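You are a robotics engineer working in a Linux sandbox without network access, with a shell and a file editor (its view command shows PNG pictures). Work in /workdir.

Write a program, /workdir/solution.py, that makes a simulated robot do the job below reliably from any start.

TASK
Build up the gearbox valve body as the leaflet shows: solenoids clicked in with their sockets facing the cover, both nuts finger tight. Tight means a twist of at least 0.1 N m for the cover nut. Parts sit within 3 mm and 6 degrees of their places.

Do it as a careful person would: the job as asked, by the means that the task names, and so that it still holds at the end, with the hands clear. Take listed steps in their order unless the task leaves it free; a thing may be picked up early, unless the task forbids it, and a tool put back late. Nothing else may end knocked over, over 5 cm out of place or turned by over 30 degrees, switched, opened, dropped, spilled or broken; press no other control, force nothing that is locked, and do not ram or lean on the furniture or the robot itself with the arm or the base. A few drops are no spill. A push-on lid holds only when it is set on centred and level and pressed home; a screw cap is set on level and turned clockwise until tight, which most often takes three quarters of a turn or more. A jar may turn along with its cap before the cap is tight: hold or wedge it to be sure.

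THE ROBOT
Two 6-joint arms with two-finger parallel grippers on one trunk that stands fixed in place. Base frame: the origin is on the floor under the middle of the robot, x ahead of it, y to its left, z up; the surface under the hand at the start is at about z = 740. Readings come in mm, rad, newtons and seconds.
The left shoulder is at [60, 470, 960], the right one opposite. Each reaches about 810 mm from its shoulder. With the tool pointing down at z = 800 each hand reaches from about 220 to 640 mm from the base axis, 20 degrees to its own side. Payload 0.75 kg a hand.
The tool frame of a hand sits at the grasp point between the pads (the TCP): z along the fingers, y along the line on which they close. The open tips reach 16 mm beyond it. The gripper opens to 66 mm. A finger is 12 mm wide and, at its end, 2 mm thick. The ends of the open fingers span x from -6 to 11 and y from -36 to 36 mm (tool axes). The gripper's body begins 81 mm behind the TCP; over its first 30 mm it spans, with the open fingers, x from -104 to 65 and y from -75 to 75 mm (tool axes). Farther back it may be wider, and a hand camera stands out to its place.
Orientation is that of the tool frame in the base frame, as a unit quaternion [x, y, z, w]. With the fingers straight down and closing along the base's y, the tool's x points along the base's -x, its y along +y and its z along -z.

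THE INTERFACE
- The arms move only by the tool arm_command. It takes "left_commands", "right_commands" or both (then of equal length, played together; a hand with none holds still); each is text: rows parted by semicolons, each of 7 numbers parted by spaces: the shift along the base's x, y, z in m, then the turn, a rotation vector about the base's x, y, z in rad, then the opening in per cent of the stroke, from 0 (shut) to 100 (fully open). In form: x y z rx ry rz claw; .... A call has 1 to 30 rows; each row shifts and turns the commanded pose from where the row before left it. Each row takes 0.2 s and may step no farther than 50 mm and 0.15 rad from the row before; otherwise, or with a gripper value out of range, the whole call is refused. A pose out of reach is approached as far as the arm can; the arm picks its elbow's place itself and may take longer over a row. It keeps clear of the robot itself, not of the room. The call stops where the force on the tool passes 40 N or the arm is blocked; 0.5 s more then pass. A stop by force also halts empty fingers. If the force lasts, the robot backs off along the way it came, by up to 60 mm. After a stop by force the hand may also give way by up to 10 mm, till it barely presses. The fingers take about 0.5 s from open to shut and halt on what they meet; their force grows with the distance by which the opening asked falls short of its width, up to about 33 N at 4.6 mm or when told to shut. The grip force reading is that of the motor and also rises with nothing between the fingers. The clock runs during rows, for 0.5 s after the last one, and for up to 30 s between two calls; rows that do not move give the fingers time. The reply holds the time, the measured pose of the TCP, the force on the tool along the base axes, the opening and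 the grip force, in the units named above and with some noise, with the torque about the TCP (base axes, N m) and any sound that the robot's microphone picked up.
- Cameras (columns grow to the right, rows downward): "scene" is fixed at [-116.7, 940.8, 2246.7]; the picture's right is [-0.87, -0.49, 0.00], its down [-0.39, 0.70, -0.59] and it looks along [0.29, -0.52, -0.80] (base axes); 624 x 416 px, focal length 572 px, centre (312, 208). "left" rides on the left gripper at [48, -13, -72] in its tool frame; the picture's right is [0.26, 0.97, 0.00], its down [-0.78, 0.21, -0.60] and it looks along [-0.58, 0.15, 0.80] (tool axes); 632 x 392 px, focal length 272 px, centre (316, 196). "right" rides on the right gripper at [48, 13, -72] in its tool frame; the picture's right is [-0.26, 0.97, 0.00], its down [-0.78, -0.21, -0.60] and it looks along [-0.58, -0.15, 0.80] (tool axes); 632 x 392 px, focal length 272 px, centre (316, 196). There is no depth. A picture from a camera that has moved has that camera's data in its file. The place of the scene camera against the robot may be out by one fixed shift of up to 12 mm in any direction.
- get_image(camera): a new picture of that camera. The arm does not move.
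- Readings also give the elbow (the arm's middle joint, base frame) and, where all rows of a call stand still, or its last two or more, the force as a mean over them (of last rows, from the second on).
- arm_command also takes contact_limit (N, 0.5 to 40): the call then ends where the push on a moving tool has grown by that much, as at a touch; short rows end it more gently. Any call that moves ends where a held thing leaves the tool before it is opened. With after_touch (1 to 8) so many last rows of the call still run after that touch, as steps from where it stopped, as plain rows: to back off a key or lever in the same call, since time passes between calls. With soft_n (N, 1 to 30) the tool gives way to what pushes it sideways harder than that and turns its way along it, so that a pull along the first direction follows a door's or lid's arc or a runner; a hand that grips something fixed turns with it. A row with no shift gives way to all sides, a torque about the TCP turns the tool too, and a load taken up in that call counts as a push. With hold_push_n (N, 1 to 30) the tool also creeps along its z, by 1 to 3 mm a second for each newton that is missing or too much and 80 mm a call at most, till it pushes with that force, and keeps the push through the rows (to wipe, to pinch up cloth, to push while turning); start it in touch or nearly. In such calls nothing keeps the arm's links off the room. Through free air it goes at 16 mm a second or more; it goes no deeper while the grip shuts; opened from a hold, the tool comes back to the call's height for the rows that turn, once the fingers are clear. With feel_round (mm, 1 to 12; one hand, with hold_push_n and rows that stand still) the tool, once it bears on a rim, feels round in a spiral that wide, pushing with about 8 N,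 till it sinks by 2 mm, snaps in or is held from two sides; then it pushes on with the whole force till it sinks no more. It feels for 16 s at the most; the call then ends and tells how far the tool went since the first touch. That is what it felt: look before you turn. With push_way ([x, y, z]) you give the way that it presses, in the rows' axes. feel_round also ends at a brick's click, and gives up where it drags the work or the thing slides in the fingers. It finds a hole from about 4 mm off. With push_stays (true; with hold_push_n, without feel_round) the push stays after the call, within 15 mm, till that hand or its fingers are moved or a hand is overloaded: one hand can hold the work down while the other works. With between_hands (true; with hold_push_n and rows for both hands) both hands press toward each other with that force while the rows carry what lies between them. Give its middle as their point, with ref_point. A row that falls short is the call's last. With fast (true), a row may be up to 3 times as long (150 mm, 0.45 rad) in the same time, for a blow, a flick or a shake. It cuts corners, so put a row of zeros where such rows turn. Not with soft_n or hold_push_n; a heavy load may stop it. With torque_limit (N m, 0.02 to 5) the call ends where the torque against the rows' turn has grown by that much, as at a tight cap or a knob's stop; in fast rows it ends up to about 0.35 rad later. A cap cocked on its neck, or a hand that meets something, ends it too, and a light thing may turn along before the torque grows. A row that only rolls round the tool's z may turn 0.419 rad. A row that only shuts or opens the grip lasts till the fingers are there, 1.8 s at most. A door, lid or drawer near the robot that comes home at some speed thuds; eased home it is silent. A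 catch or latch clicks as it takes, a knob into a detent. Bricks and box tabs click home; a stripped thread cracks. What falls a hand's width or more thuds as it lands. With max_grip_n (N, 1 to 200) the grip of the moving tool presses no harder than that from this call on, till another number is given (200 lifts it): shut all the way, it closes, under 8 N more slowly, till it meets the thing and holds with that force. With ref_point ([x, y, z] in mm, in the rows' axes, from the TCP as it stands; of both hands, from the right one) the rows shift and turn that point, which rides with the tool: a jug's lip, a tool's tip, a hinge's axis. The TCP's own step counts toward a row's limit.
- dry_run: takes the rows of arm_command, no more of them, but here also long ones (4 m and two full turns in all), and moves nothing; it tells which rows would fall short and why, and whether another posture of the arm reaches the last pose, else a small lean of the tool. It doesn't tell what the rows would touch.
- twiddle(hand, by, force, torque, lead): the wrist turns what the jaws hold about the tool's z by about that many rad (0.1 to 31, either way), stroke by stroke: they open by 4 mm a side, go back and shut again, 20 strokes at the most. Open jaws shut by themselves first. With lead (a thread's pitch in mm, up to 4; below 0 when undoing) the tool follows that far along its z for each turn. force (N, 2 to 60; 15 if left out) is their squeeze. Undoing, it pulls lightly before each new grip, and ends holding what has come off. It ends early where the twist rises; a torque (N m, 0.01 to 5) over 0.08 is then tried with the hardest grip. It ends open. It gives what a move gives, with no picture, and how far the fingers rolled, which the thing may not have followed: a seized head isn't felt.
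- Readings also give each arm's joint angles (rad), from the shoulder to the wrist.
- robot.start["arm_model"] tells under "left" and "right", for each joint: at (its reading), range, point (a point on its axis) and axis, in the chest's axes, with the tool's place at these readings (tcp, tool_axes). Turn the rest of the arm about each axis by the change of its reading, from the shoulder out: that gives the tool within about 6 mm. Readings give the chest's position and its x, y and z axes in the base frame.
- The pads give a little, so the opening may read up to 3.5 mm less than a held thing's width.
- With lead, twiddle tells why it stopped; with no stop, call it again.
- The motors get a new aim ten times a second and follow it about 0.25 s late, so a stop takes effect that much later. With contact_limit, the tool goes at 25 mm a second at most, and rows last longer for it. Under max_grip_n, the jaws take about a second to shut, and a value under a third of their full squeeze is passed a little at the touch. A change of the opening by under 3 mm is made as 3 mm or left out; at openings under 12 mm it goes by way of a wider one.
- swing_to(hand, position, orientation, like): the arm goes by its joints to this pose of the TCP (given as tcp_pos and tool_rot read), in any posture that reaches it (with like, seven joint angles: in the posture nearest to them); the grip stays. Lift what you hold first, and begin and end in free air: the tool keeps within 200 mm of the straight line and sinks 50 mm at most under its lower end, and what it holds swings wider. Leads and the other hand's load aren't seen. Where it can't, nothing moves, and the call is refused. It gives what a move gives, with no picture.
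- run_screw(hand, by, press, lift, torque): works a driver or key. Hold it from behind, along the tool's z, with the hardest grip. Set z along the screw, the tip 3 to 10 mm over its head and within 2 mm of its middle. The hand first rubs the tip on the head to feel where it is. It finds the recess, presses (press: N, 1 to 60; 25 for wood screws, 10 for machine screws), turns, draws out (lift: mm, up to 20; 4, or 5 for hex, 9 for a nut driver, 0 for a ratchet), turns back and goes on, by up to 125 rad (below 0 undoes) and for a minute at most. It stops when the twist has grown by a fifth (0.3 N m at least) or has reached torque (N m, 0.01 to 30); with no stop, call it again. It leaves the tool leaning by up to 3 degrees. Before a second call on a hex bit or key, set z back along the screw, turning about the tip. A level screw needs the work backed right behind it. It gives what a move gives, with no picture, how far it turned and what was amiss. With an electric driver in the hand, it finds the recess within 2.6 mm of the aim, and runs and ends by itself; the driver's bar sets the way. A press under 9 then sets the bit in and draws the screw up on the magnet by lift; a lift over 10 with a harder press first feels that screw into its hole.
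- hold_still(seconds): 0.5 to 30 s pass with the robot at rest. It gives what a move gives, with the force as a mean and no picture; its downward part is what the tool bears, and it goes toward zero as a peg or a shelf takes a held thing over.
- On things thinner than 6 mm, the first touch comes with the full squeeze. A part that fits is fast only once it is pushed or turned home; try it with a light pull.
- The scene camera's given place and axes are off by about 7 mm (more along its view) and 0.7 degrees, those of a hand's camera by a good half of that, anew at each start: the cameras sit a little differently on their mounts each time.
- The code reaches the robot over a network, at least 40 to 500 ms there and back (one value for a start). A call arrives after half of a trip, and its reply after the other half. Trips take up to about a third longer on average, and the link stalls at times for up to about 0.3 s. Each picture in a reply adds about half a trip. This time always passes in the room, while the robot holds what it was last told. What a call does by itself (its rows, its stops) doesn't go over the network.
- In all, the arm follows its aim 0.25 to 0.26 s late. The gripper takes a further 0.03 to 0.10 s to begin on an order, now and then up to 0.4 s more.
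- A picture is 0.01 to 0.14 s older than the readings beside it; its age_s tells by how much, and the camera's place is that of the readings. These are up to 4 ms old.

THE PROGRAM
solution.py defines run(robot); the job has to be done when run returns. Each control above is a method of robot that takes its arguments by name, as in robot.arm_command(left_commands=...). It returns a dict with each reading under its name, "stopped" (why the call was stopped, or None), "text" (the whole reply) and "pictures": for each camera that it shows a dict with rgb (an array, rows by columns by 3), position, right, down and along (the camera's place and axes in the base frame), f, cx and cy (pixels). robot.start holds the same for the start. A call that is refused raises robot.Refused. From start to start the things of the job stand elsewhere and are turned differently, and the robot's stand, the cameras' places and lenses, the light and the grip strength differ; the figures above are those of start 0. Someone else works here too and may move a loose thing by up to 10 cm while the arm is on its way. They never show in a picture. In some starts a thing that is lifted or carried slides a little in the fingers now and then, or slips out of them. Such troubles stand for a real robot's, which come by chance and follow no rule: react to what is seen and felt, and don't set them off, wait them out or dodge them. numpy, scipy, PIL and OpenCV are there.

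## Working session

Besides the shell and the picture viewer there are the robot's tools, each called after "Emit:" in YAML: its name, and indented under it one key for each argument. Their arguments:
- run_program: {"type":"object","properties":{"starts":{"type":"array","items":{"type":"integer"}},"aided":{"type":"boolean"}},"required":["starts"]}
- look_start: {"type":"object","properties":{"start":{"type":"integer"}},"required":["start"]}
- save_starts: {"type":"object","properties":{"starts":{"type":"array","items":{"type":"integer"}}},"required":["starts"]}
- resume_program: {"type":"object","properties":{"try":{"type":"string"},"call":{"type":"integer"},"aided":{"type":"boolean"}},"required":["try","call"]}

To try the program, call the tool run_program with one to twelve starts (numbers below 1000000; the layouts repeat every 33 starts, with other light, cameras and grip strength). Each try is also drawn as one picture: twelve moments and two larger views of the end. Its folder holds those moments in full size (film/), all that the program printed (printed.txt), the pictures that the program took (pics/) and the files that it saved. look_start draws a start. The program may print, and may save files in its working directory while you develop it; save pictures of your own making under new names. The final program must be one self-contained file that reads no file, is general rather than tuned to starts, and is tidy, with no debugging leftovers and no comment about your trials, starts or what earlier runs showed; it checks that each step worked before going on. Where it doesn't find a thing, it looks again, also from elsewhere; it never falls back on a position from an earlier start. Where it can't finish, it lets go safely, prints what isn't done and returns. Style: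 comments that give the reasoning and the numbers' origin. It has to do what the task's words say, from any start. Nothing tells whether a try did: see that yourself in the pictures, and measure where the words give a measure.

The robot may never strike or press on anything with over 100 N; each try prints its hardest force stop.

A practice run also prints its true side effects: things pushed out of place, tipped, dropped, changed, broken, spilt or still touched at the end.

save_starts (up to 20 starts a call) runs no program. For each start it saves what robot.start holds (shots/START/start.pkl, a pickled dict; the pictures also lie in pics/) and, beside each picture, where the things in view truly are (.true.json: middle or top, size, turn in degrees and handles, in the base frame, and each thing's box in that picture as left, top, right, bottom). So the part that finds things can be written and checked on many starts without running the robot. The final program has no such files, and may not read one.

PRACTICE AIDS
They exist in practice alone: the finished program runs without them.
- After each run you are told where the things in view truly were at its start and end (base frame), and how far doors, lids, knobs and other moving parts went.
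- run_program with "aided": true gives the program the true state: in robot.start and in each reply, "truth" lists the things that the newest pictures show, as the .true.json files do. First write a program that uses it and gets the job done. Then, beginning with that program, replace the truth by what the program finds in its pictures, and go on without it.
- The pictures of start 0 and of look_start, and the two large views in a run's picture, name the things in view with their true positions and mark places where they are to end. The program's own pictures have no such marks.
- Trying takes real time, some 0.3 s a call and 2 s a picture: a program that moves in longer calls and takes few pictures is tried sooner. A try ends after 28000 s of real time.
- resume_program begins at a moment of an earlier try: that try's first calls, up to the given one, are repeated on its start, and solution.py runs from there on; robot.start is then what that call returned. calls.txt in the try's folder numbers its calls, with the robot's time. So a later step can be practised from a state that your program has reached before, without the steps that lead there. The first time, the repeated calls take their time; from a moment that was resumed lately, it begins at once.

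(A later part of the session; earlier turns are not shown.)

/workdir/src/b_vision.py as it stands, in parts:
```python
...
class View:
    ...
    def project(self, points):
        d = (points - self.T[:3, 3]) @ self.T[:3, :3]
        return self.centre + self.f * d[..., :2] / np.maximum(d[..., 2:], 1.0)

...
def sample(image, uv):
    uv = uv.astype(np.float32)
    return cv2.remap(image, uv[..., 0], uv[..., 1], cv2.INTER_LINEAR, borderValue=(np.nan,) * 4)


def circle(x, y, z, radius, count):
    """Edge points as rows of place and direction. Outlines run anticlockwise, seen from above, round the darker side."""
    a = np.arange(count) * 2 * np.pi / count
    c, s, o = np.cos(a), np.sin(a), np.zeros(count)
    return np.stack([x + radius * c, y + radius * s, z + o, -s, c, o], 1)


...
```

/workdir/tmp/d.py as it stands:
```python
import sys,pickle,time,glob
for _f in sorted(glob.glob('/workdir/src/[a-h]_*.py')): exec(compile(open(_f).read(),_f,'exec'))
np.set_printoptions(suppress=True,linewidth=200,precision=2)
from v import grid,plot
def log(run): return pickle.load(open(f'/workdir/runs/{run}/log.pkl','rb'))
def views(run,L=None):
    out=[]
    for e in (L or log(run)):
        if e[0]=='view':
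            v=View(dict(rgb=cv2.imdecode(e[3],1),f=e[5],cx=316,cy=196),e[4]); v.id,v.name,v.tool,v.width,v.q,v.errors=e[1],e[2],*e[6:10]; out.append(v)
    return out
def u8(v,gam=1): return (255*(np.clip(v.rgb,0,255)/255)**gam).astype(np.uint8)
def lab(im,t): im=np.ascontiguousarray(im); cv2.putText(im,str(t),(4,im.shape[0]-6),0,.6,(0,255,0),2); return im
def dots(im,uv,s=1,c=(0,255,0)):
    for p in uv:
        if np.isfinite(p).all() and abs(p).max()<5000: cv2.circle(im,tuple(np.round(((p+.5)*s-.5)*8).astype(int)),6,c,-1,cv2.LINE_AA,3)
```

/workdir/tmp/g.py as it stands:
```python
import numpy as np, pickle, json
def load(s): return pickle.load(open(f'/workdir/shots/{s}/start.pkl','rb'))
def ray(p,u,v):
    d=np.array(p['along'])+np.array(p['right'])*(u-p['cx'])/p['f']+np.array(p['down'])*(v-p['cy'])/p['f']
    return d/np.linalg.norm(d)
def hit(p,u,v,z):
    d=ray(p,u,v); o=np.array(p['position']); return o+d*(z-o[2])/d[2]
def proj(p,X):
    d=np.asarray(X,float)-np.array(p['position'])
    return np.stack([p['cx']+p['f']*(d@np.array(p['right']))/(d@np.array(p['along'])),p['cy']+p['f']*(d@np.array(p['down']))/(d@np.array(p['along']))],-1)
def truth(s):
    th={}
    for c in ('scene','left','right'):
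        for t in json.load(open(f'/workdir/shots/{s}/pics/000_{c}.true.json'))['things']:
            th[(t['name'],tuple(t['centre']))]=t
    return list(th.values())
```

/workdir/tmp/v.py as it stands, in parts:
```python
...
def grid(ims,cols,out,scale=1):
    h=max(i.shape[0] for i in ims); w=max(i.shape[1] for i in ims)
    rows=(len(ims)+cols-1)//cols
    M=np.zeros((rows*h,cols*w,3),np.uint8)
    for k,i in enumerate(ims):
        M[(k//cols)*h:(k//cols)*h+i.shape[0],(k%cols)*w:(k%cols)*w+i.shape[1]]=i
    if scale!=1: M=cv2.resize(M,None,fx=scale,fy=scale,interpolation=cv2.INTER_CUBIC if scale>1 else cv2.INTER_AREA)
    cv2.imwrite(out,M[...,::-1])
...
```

Emit:
run_program:
  starts: [1,2,7,8,15,20,24,31]

```text
start 1: the program ran to its end; ended at 91 s after 56 calls; force stops 0; side effects: none; picture: runs/015_start1/film.png
truly, at the start (base frame, mm): accumulator piston middle [514.0, -132.0, 752.0], turned -68.0 degrees; coil spring middle [385.0, -164.0, 762.0], turned -61.0 degrees; accumulator piston middle [620.0, -99.0, 752.0], turned -56.0 degrees; coil spring middle [410.0, -208.0, 762.0], turned -61.0 degrees; accumulator piston middle [571.0, -254.0, 752.0], turned -73.0 degrees; coil spring middle [360.0, -120.0, 762.0], turned -61.0 degrees; oil screen middle [309.0, -132.0, 766.0], turned -61.0 degrees; oil screen middle [329.0, -167.0, 766.0], turned -61.0 degrees; feed pipe middle [362.0, -225.0, 772.0], turned -61.0 degrees; accumulator cover middle [636.0, 365.0, 755.0], turned -77.0 degrees; shift solenoid middle [412.0, 407.0, 781.0], turned -53.0 degrees; shift solenoid middle [442.0, 367.0, 781.0], turned -53.0 degrees; shift solenoid middle [472.0, 327.0, 781.0], turned -53.0 degrees; shift solenoid middle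 [361.0, 369.0, 781.0], turned -53.0 degrees; shift solenoid middle [391.0, 329.0, 781.0], turned -53.0 degrees; shift solenoid middle [421.0, 289.0, 781.0], turned -53.0 degrees
truly, at the end (base frame, mm): accumulator piston middle [514.0, -132.0, 752.0], turned -68.0 degrees; coil spring middle [385.0, -164.0, 762.0], turned -61.0 degrees; accumulator piston middle [620.0, -99.0, 752.0], turned -56.0 degrees; coil spring middle [410.0, -208.0, 762.0], turned -61.0 degrees; accumulator piston middle [571.0, -254.0, 752.0], turned -73.0 degrees; coil spring middle [360.0, -120.0, 762.0], turned -61.0 degrees; oil screen middle [309.0, -132.0, 766.0], turned -61.0 degrees; oil screen middle [329.0, -167.0, 766.0], turned -61.0 degrees; feed pipe middle [362.0, -225.0, 772.0], turned -61.0 degrees; accumulator cover middle [636.0, 365.0, 755.0], turned -77.0 degrees; shift solenoid middle [412.0, 407.0, 781.0], turned -53.0 degrees; shift solenoid middle [442.0, 367.0, 781.0], turned -53.0 degrees; shift solenoid middle [472.0, 327.0, 781.0], turned -53.0 degrees; shift solenoid middle [361.0, 369.0, 781.0], turned -53.0 degrees; shift solenoid middle [391.0, 329.0, 781.0], turned -53.0 degrees; shift solenoid middle [421.0, 289.0, 781.0], turned -53.0 degrees

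start 2: the program ran to its end; ended at 94 s after 56 calls; force stops 0; side effects: none; picture: runs/015_start2/film.png
truly, at the start (base frame, mm): accumulator piston middle [496.0, -208.0, 752.0], turned -97.0 degrees; coil spring middle [407.0, -168.0, 762.0], turned -68.0 degrees; accumulator piston middle [539.0, -104.0, 752.0], turned -70.0 degrees; coil spring middle [426.0, -214.0, 762.0], turned -68.0 degrees; accumulator piston middle [581.0, -313.0, 752.0], turned -85.0 degrees; coil spring middle [389.0, -121.0, 762.0], turned -68.0 degrees; oil screen middle [337.0, -125.0, 766.0], turned -68.0 degrees; oil screen middle [352.0, -163.0, 766.0], turned -68.0 degrees; feed pipe middle [376.0, -225.0, 772.0], turned -68.0 degrees; accumulator cover middle [696.0, 295.0, 755.0], turned -101.0 degrees; shift solenoid middle [518.0, 425.0, 781.0], turned -83.0 degrees; shift solenoid middle [524.0, 376.0, 781.0], turned -83.0 degrees; shift solenoid middle [530.0, 326.0, 781.0], turned -83.0 degrees; shift solenoid middle [455.0, 418.0, 781.0], turned -83.0 degrees; shift solenoid middle [460.0, 368.0, 781.0], turned -83.0 degrees; shift solenoid middle [466.0, 319.0, 781.0], turned -83.0 degrees
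truly, at the end (base frame, mm): accumulator piston middle [496.0, -208.0, 752.0], turned -97.0 degrees; coil spring middle [407.0, -168.0, 762.0], turned -68.0 degrees; accumulator piston middle [539.0, -104.0, 752.0], turned -70.0 degrees; coil spring middle [426.0, -214.0, 762.0], turned -68.0 degrees; accumulator piston middle [581.0, -313.0, 752.0], turned -85.0 degrees; coil spring middle [389.0, -121.0, 762.0], turned -68.0 degrees; oil screen middle [337.0, -125.0, 766.0], turned -68.0 degrees; oil screen middle [352.0, -163.0, 766.0], turned -68.0 degrees; feed pipe middle [376.0, -225.0, 772.0], turned -68.0 degrees; accumulator cover middle [696.0, 295.0, 755.0], turned -101.0 degrees; shift solenoid middle [518.0, 425.0, 781.0], turned -83.0 degrees; shift solenoid middle [524.0, 376.0, 781.0], turned -83.0 degrees; shift solenoid middle [530.0, 326.0, 781.0], turned -83.0 degrees; shift solenoid middle [455.0, 418.0, 781.0], turned -83.0 degrees; shift solenoid middle [460.0, 368.0, 781.0], turned -83.0 degrees; shift solenoid middle [466.0, 319.0, 781.0], turned -83.0 degrees

start 7: the program ran to its end; ended at 78 s after 56 calls; force stops 0; side effects: none; picture: runs/015_start7/film.png
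truly, at the start (base frame, mm): accumulator piston middle [514.0, -257.0, 752.0], turned -97.0 degrees; coil spring middle [402.0, -297.0, 762.0], turned -65.0 degrees; accumulator piston middle [572.0, -229.0, 752.0], turned -76.0 degrees; coil spring middle [422.0, -343.0, 762.0], turned -65.0 degrees; accumulator piston middle [701.0, -271.0, 752.0], turned -69.0 degrees; coil spring middle [381.0, -252.0, 762.0], turned -65.0 degrees; oil screen middle [329.0, -259.0, 766.0], turned -65.0 degrees; oil screen middle [346.0, -296.0, 766.0], turned -65.0 degrees; feed pipe middle [374.0, -356.0, 772.0], turned -65.0 degrees; accumulator cover middle [669.0, 131.0, 755.0], turned -80.0 degrees; shift solenoid middle [474.0, 302.0, 781.0], turned -119.0 degrees; shift solenoid middle [449.0, 258.0, 781.0], turned -119.0 degrees; shift solenoid middle [425.0, 215.0, 781.0], turned -119.0 degrees; shift solenoid middle [418.0, 333.0, 781.0], turned -119.0 degrees; shift solenoid middle [393.0, 289.0, 781.0], turned -119.0 degrees; shift solenoid middle [369.0, 246.0, 781.0], turned -119.0 degrees
truly, at the end (base frame, mm): accumulator piston middle [514.0, -257.0, 752.0], turned -97.0 degrees; coil spring middle [402.0, -297.0, 762.0], turned -65.0 degrees; accumulator piston middle [572.0, -229.0, 752.0], turned -76.0 degrees; coil spring middle [422.0, -343.0, 762.0], turned -65.0 degrees; accumulator piston middle [701.0, -271.0, 752.0], turned -69.0 degrees; coil spring middle [381.0, -252.0, 762.0], turned -65.0 degrees; oil screen middle [329.0, -259.0, 766.0], turned -65.0 degrees; oil screen middle [346.0, -296.0, 766.0], turned -65.0 degrees; feed pipe middle [374.0, -356.0, 772.0], turned -65.0 degrees; accumulator cover middle [669.0, 131.0, 755.0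], turned -80.0 degrees; cover nut middle [676.0, -216.0, 746.0], turned -74.0 degrees; cover nut middle [764.0, -296.0, 746.0], turned -102.0 degrees; solenoid holder middle [425.0, 272.0, 755.0], turned -119.0 degrees; spring holder middle [379.0, -308.0, 749.0], turned -65.0 degrees

start 8: the program ran to its end; ended at 80 s after 56 calls; force stops 0; side effects: none; picture: runs/015_start8/film.png
truly, at the start (base frame, mm): accumulator piston middle [567.0, -92.0, 752.0], turned -78.0 degrees; coil spring middle [399.0, -255.0, 762.0], turned -126.0 degrees; accumulator piston middle [576.0, -226.0, 752.0], turned -85.0 degrees; coil spring middle [369.0, -295.0, 762.0], turned -126.0 degrees; accumulator piston middle [537.0, -159.0, 752.0], turned -52.0 degrees; coil spring middle [428.0, -214.0, 762.0], turned -126.0 degrees; oil screen middle [396.0, -173.0, 766.0], turned -126.0 degrees; oil screen middle [373.0, -205.0, 766.0], turned -126.0 degrees; feed pipe middle [333.0, -259.0, 772.0], turned -126.0 degrees; accumulator cover middle [657.0, 326.0, 755.0], turned -98.0 degrees; shift solenoid middle [481.0, 386.0, 781.0], turned -107.0 degrees; shift solenoid middle [466.0, 339.0, 781.0], turned -107.0 degrees; shift solenoid middle [434.0, 453.0, 781.0], turned -107.0 degrees; shift solenoid middle [420.0, 405.0, 781.0], turned -107.0 degrees; shift solenoid middle [405.0, 357.0, 781.0], turned -107.0 degrees; cover nut middle [504.0, -233.0, 746.0], turned -92.0 degrees
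truly, at the end (base frame, mm): accumulator piston middle [567.0, -92.0, 752.0], turned -78.0 degrees; coil spring middle [399.0, -255.0, 762.0], turned -126.0 degrees; accumulator piston middle [576.0, -226.0, 752.0], turned -85.0 degrees; coil spring middle [369.0, -295.0, 762.0], turned -126.0 degrees; accumulator piston middle [537.0, -159.0, 752.0], turned -52.0 degrees; coil spring middle [428.0, -214.0, 762.0], turned -126.0 degrees; oil screen middle [396.0, -173.0, 766.0], turned -126.0 degrees; oil screen middle [373.0, -205.0, 766.0], turned -126.0 degrees; feed pipe middle [333.0, -259.0, 772.0], turned -126.0 degrees; accumulator cover middle [657.0, 326.0, 755.0], turned -98.0 degrees; shift solenoid middle [495.0, 434.0, 781.0], turned -107.0 degrees; shift solenoid middle [481.0, 386.0, 781.0], turned -107.0 degrees; shift solenoid middle [466.0, 339.0, 781.0], turned -107.0 degrees; shift solenoid middle [434.0, 453.0, 781.0], turned -107.0 degrees; shift solenoid middle [420.0, 405.0, 781.0], turned -107.0 degrees; shift solenoid middle [405.0, 357.0, 781.0], turned -107.0 degrees

start 15: the program ran to its end; ended at 78 s after 56 calls; force stops 0; side effects: none; picture: runs/015_start15/film.png
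truly, at the start (base frame, mm): accumulator piston middle [481.0, -129.0, 752.0], turned -123.0 degrees; coil spring middle [360.0, -199.0, 762.0], turned -90.0 degrees; accumulator piston middle [514.0, -260.0, 752.0], turned -105.0 degrees; coil spring middle [360.0, -249.0, 762.0], turned -90.0 degrees; accumulator piston middle [639.0, -302.0, 752.0], turned -97.0 degrees; coil spring middle [360.0, -149.0, 762.0], turned -90.0 degrees; oil screen middle [310.0, -134.0, 766.0], turned -90.0 degrees; oil screen middle [310.0, -174.0, 766.0], turned -90.0 degrees; feed pipe middle [310.0, -241.0, 772.0], turned -90.0 degrees; accumulator cover middle [676.0, 371.0, 755.0], turned -103.0 degrees; shift solenoid middle [467.0, 409.0, 781.0], turned -84.0 degrees; shift solenoid middle [473.0, 359.0, 781.0], turned -84.0 degrees; shift solenoid middle [478.0, 310.0, 781.0], turned -84.0 degrees; shift solenoid middle [404.0, 402.0, 781.0], turned -84.0 degrees; shift solenoid middle [409.0, 352.0, 781.0], turned -84.0 degrees; shift solenoid middle [415.0, 303.0, 781.0], turned -84.0 degrees
truly, at the end (base frame, mm): accumulator piston middle [481.0, -129.0, 752.0], turned -123.0 degrees; coil spring middle [360.0, -199.0, 762.0], turned -90.0 degrees; accumulator piston middle [514.0, -260.0, 752.0], turned -105.0 degrees; coil spring middle [360.0, -249.0, 762.0], turned -90.0 degrees; accumulator piston middle [639.0, -302.0, 752.0], turned -97.0 degrees; coil spring middle [360.0, -149.0, 762.0], turned -90.0 degrees; oil screen middle [310.0, -174.0, 766.0], turned -90.0 degrees; feed pipe middle [310.0, -241.0, 772.0], turned -90.0 degrees; accumulator cover middle [676.0, 371.0, 755.0], turned -103.0 degrees; shift solenoid middle [467.0, 409.0, 781.0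], turned -84.0 degrees; shift solenoid middle [473.0, 359.0, 781.0], turned -84.0 degrees; shift solenoid middle [478.0, 310.0, 781.0], turned -84.0 degrees; shift solenoid middle [404.0, 402.0, 781.0], turned -84.0 degrees; shift solenoid middle [409.0, 352.0, 781.0], turned -84.0 degrees; shift solenoid middle [415.0, 303.0, 781.0], turned -84.0 degrees; cover nut middle [565.0, -208.0, 746.0], turned -105.0 degrees

start 20: the program ran to its end; ended at 80 s after 56 calls; force stops 0; side effects: none; picture: runs/015_start20/film.png
truly, at the start (base frame, mm): accumulator piston middle [580.0, -220.0, 752.0], turned -58.0 degrees; coil spring middle [459.0, -334.0, 762.0], turned -62.0 degrees; accumulator piston middle [554.0, -294.0, 752.0], turned -115.0 degrees; coil spring middle [482.0, -378.0, 762.0], turned -62.0 degrees; accumulator piston middle [569.0, -358.0, 752.0], turned -97.0 degrees; coil spring middle [435.0, -290.0, 762.0], turned -62.0 degrees; oil screen middle [384.0, -300.0, 766.0], turned -62.0 degrees; oil screen middle [403.0, -335.0, 766.0], turned -62.0 degrees; feed pipe middle [434.0, -394.0, 772.0], turned -62.0 degrees; accumulator cover middle [639.0, 278.0, 755.0], turned -128.0 degrees; shift solenoid middle [481.0, 300.0, 781.0], turned -92.0 degrees; shift solenoid middle [480.0, 250.0, 781.0], turned -92.0 degrees; shift solenoid middle [478.0, 200.0, 781.0], turned -92.0 degrees; shift solenoid middle [417.0, 302.0, 781.0], turned -92.0 degrees; shift solenoid middle [416.0, 252.0, 781.0], turned -92.0 degrees; shift solenoid middle [414.0, 202.0, 781.0], turned -92.0 degrees
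truly, at the end (base frame, mm): accumulator piston middle [580.0, -220.0, 752.0], turned -58.0 degrees; coil spring middle [459.0, -334.0, 762.0], turned -62.0 degrees; accumulator piston middle [554.0, -294.0, 752.0], turned -115.0 degrees; coil spring middle [482.0, -378.0, 762.0], turned -62.0 degrees; accumulator piston middle [569.0, -358.0, 752.0], turned -97.0 degrees; coil spring middle [435.0, -290.0, 762.0], turned -62.0 degrees; oil screen middle [384.0, -300.0, 766.0], turned -62.0 degrees; oil screen middle [403.0, -335.0, 766.0], turned -62.0 degrees; feed pipe middle [434.0, -394.0, 772.0], turned -62.0 degrees; accumulator cover middle [639.0, 278.0, 755.0], turned -128.0 degrees; shift solenoid middle [414.0, 202.0, 781.0], turned -92.0 degrees; cover nut middle [643.0, -194.0, 746.0], turned -118.0 degrees; cover nut middle [623.0, -322.0, 746.0], turned -63.0 degrees; spring holder middle [437.0, -345.0, 749.0], turned -62.0 degrees; solenoid holder middle [452.0, 251.0, 755.0], turned -92.0 degrees

start 24: the program ran to its end; ended at 90 s after 56 calls; force stops 0; side effects: none; picture: runs/015_start24/film.png
truly, at the start (base frame, mm): accumulator piston middle [578.0, -151.0, 752.0], turned -100.0 degrees; coil spring middle [361.0, -205.0, 762.0], turned -75.0 degrees; accumulator piston middle [480.0, -178.0, 752.0], turned -97.0 degrees; coil spring middle [374.0, -253.0, 762.0], turned -75.0 degrees; accumulator piston middle [621.0, -289.0, 752.0], turned -82.0 degrees; coil spring middle [348.0, -156.0, 762.0], turned -75.0 degrees; oil screen middle [296.0, -155.0, 766.0], turned -75.0 degrees; oil screen middle [306.0, -194.0, 766.0], turned -75.0 degrees; feed pipe middle [324.0, -258.0, 772.0], turned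 -75.0 degrees; accumulator cover middle [654.0, 389.0, 755.0], turned -60.0 degrees; shift solenoid middle [423.0, 339.0, 781.0], turned -113.0 degrees; shift solenoid middle [403.0, 292.0, 781.0], turned -113.0 degrees; shift solenoid middle [384.0, 246.0, 781.0], turned -113.0 degrees; shift solenoid middle [364.0, 363.0, 781.0], turned -113.0 degrees; shift solenoid middle [344.0, 317.0, 781.0], turned -113.0 degrees; shift solenoid middle [325.0, 271.0, 781.0], turned -113.0 degrees
truly, at the end (base frame, mm): accumulator piston middle [578.0, -151.0, 752.0], turned -100.0 degrees; coil spring middle [361.0, -205.0, 762.0], turned -75.0 degrees; coil spring middle [374.0, -253.0, 762.0], turned -75.0 degrees; accumulator piston middle [621.0, -289.0, 752.0], turned -82.0 degrees; coil spring middle [348.0, -156.0, 762.0], turned -75.0 degrees; oil screen middle [296.0, -155.0, 766.0], turned -75.0 degrees; oil screen middle [306.0, -194.0, 766.0], turned -75.0 degrees; feed pipe middle [324.0, -258.0, 772.0], turned -75.0 degrees; accumulator cover middle [654.0, 389.0, 755.0], turned -60.0 degrees; shift solenoid middle [423.0, 339.0, 781.0], turned -113.0 degrees; shift solenoid middle [403.0, 292.0, 781.0], turned -113.0 degrees; shift solenoid middle [384.0, 246.0, 781.0], turned -113.0 degrees; shift solenoid middle [364.0, 363.0, 781.0], turned -113.0 degrees; shift solenoid middle [344.0, 317.0, 781.0], turned -113.0 degrees; shift solenoid middle [325.0, 271.0, 781.0], turned -113.0 degrees; cover nut middle [550.0, -241.0, 746.0], turned -78.0 degrees

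start 31: the program ran to its end; ended at 97 s after 56 calls; force stops 0; side effects: none; picture: runs/015_start31/film.png
truly, at the start (base frame, mm): accumulator piston middle [548.0, -168.0, 752.0], turned -101.0 degrees; coil spring middle [399.0, -203.0, 762.0], turned -66.0 degrees; accumulator piston middle [653.0, -99.0, 752.0], turned -77.0 degrees; coil spring middle [419.0, -249.0, 762.0], turned -66.0 degrees; accumulator piston middle [566.0, -304.0, 752.0], turned -63.0 degrees; coil spring middle [378.0, -158.0, 762.0], turned -66.0 degrees; oil screen middle [326.0, -165.0, 766.0], turned -66.0 degrees; oil screen middle [343.0, -201.0, 766.0], turned -66.0 degrees; feed pipe middle [370.0, -262.0, 772.0], turned -66.0 degrees; accumulator cover middle [694.0, 347.0, 755.0], turned -85.0 degrees; shift solenoid middle [530.0, 451.0, 781.0], turned -95.0 degrees; shift solenoid middle [526.0, 401.0, 781.0], turned -95.0 degrees; shift solenoid middle [522.0, 351.0, 781.0], turned -95.0 degrees; shift solenoid middle [467.0, 456.0, 781.0], turned -95.0 degrees; shift solenoid middle [462.0, 406.0, 781.0], turned -95.0 degrees; shift solenoid middle [458.0, 357.0, 781.0], turned -95.0 degrees
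truly, at the end (base frame, mm): coil spring middle [399.0, -203.0, 762.0], turned -66.0 degrees; accumulator piston middle [653.0, -99.0, 752.0], turned -77.0 degrees; coil spring middle [419.0, -249.0, 762.0], turned -66.0 degrees; accumulator piston middle [566.0, -304.0, 752.0], turned -63.0 degrees; coil spring middle [378.0, -158.0, 762.0], turned -66.0 degrees; oil screen middle [326.0, -165.0, 766.0], turned -66.0 degrees; oil screen middle [343.0, -201.0, 766.0], turned -66.0 degrees; feed pipe middle [370.0, -262.0, 772.0], turned -66.0 degrees; accumulator cover middle [694.0, 347.0, 755.0], turned -85.0 degrees; shift solenoid middle [530.0, 451.0, 781.0], turned -95.0 degrees; shift solenoid middle [526.0, 401.0, 781.0], turned -95.0 degrees; shift solenoid middle [522.0, 351.0, 781.0], turned -95.0 degrees; shift solenoid middle [467.0, 456.0, 781.0], turned -95.0 degrees; shift solenoid middle [462.0, 406.0, 781.0], turned -95.0 degrees; shift solenoid middle [458.0, 357.0, 781.0], turned -95.0 degrees; cover nut middle [514.0, -250.0, 746.0], turned -113.0 degrees
```

```bash
cd /workdir/tmp; cat > a22.py <<'E'
from d import *
ims=[];im2=[]
for s in (1,2,7,8,15,20,24,31):
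    V=views('015_start%d'%s); ims.append(lab(cv2.rotate(u8(V[20]),cv2.ROTATE_180)[100:].copy(),s))
    if s in (2,7): im2+=[lab(u8(v),v.id) for v in V[16:20]+V[21:]]
grid(ims,3,'a.png',1); grid(im2,4,'b.png',.7)
E
OMP_NUM_THREADS=1 python3 a22.py; cat ../runs/015_start7/notes.txt
```

```text
left [ -0.    10.91  -7.38  13.63  62.64 -30.98  -1.3   -0.28   1.65   4.75   1.65   2.84  11.73  52.96   0.26   3.72]
right [  0.     5.    -4.13  14.3  -50.66  -8.57  -3.11   0.44   6.7    0.32   2.96  -1.    -8.51  47.28  -0.22 -10.64]
survey 10 [-199.21  310.84  167.13] 38
survey 10 [-89.21 311.25 167.13] 40
survey 10 [ 20.79 311.66 167.13] 42
survey 10 [130.79 312.06 167.13] 44
False [145.16 104.78 114.69]
survey 10 [-224.14 -268.09  171.39] 49
survey 10 [-114.14 -269.26  171.39] 51
survey 10 [  -4.15 -270.43  171.39] 53
survey 10 [ 105.85 -271.6   171.39] 55
cpu 2.05
```

View /workdir/tmp/a.png

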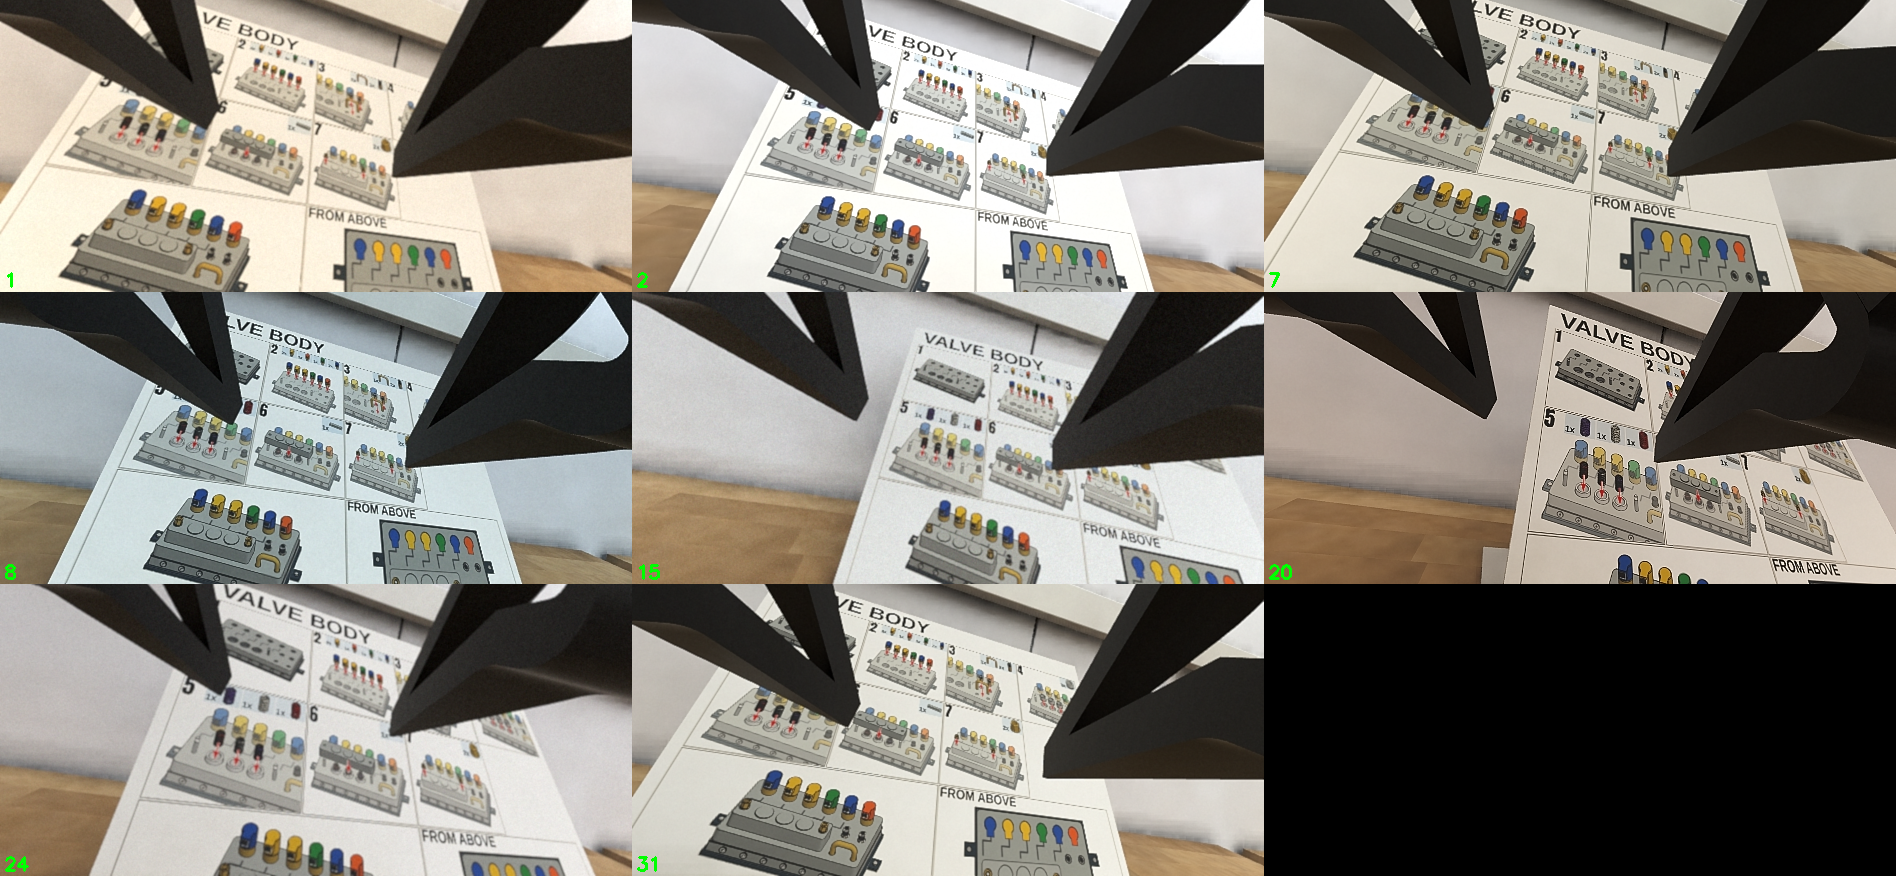

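View /workdir/tmp/b.png

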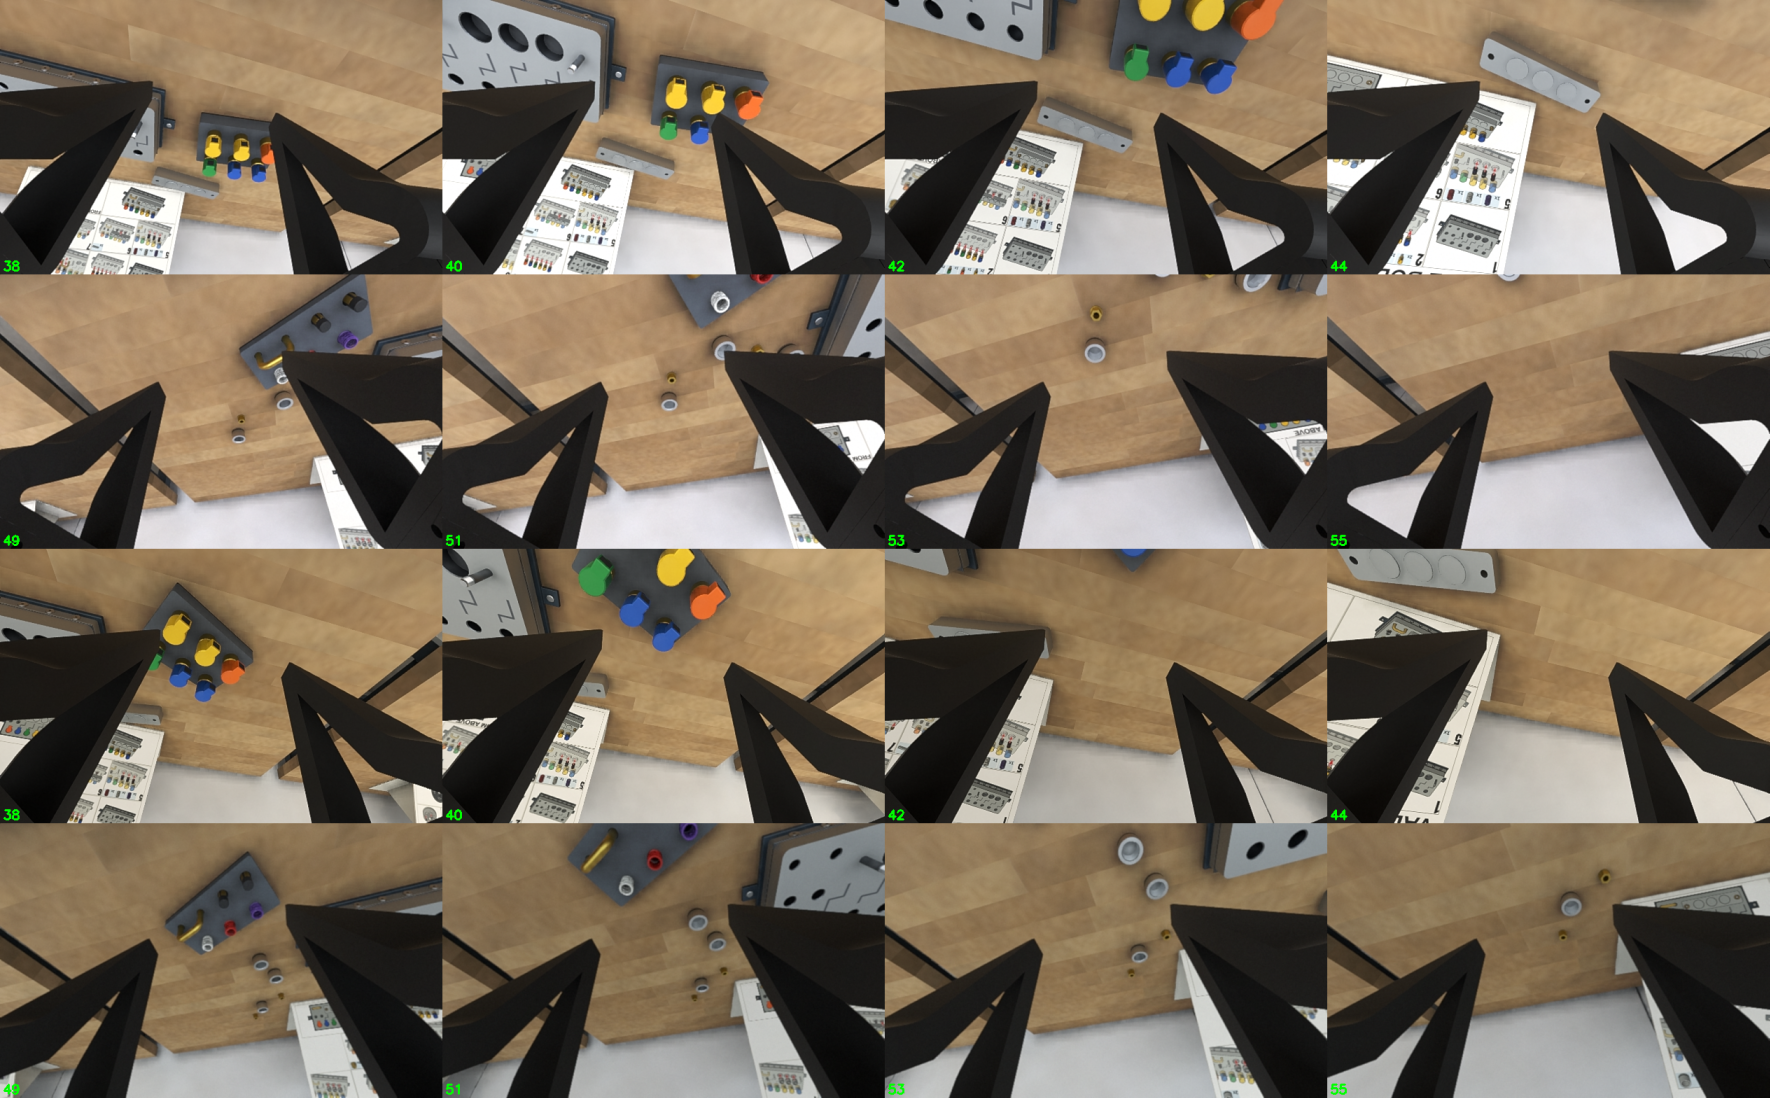

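```bash
cd /workdir/tmp; cat > a23.py <<'E'
from d import *
from g import truth
def white(V,name):
    g=np.stack(np.meshgrid(np.arange(-15,35,5.),np.arange(-60,120,5.)),-1).reshape(-1,2); P=np.c_[g,0*g[:,0]]
    c=np.vstack([sample(v.rgb,v.project(P)[None])[0] for v in V[:16] if v.name==name]); c=c[np.isfinite(c[:,0])]; c=c[c.sum(1)>np.percentile(c.sum(1),50)]
    return np.median(c/c.mean(1,keepdims=True),0)
ims=[]
import collections
S=collections.defaultdict(list)
for s,(cx,cy) in zip((1,2,7,8,15,20,24,31),((140,140),(190,135),(160,125),(195,135),(300,135),(325,185),(240,170),(130,130))):
    V=views('015_start%d'%s); im=cv2.rotate(u8(V[20],.7),cv2.ROTATE_180)[100:]
    ims.append(cv2.resize(im[cy-30:cy+30,cx-50:cx+50],None,fx=4,fy=4,interpolation=cv2.INTER_CUBIC))
    wb={n:white(V,n) for n in ('left','right')}; print(s,wb)
    by=-20 if s in (7,20) else 80
    for v in V[16:20]+V[21:]:
        hsv=cv2.cvtColor(v.rgb/wb[v.name].astype(np.float32),cv2.COLOR_RGB2HSV)
        wood=hsv[10:80].reshape(-1,3); wood=wood[(wood[:,0]>15)&(wood[:,0]<45)]
        S['wood lo'].append(np.percentile(wood,3,0)); S['wood hi'].append(np.percentile(wood,97,0)); S['wood'].append(np.median(wood,0))
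        for k,t in enumerate(truth(s)):
            p=np.array([t['centre'][0]-492.5,t['centre'][1]-by,t['foot_top_z'][1]-790]); uv=v.project(p)
            if not(20<uv[0]<610 and 10<uv[1]<100): continue
            n=t['name'].split()[1]; r={'solenoid':4,'piston':13,'spring':7.5,'screen':3,'pipe':1,'cover':15,'nut':5}[n]
            c=np.median(sample(v.rgb/wb[v.name].astype(np.float32),v.project(circle(*p,r,20)[:,:3])[None])[0],0); c=cv2.cvtColor(c[None,None],cv2.COLOR_RGB2HSV)[0,0]
            if not np.isfinite(c).all(): continue
            S[n+(' %d'%(c[0]//30) if n in('solenoid','spring') and c[1]>.25 else '')].append(c)
for k in sorted(S): v=np.array(S[k]); print(k,len(v),v.min(0),np.median(v,0),v.max(0))
grid(ims,4,'a.png')
E
OMP_NUM_THREADS=1 python3 a23.py
```

```text
1 {'left': array([1.04, 1.01, 0.95], dtype=float32), 'right': array([0.96, 1.03, 1.01], dtype=float32)}
2 {'left': array([0.97, 1.  , 1.03], dtype=float32), 'right': array([0.96, 1.  , 1.04], dtype=float32)}
7 {'left': array([1.  , 1.01, 0.99], dtype=float32), 'right': array([0.96, 1.01, 1.03], dtype=float32)}
8 {'left': array([0.91, 1.01, 1.07], dtype=float32), 'right': array([0.97, 1.01, 1.02], dtype=float32)}
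15 {'left': array([0.98, 1.  , 1.02], dtype=float32), 'right': array([1., 1., 1.], dtype=float32)}
20 {'left': array([1.03, 1.  , 0.97], dtype=float32), 'right': array([1.02, 1.  , 0.98], dtype=float32)}
24 {'left': array([0.98, 1.  , 1.02], dtype=float32), 'right': array([1.  , 1.02, 0.98], dtype=float32)}
31 {'left': array([0.99, 1.01, 1.  ], dtype=float32), 'right': array([1.06, 1.01, 0.93], dtype=float32)}
cover 4 [ 31.62   0.   148.63] [ 39.06   0.01 161.42] [ 88.24   0.01 172.98]
nut 1 [ 42.9    0.58 224.03] [ 42.9    0.58 224.03] [ 42.9    0.58 224.03]
pipe 3 [ 40.46   0.61 145.9 ] [ 42.07   0.62 152.28] [ 43.63   0.66 171.14]
piston 16 [  0.7    0.01 137.08] [ 22.79   0.03 179.96] [332.52   0.15 234.07]
screen 10 [205.37   0.01  48.71] [234.69   0.03  61.04] [253.4    0.06  84.94]
solenoid 0 7 [ 19.06   0.75 210.02] [ 20.78   0.76 228.79] [ 24.82   0.79 257.5 ]
solenoid 1 11 [ 45.75   0.73 201.7 ] [ 49.53   0.77 219.2 ] [ 53.87   0.81 257.73]
solenoid 4 4 [129.67   0.57 140.97] [130.25   0.59 150.86] [130.95   0.6  170.17]
solenoid 7 6 [219.8    0.66 172.07] [220.92   0.68 195.48] [221.53   0.71 227.6 ]
spring 8 [ 14.53   0.03 101.38] [ 33.03   0.05 139.75] [291.36   0.24 261.97]
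spring 0 5 [ 1.02  0.39 84.58] [  1.95   0.55 144.69] [  3.06   0.59 174.24]
spring 8 4 [262.2    0.33 108.18] [263.7    0.45 155.22] [265.48   0.48 170.51]
spring 9 1 [275.99   0.34 106.26] [275.99   0.34 106.26] [275.99   0.34 106.26]
wood 64 [ 30.37   0.37 126.43] [ 31.73   0.42 172.4 ] [ 32.48   0.45 236.61]
wood hi 64 [ 31.99   0.43 134.72] [ 34.27   0.46 195.59] [ 43.67   0.87 268.38]
wood lo 64 [18.5   0.   52.86] [ 28.82   0.2  102.44] [ 30.83   0.41 206.07]
```

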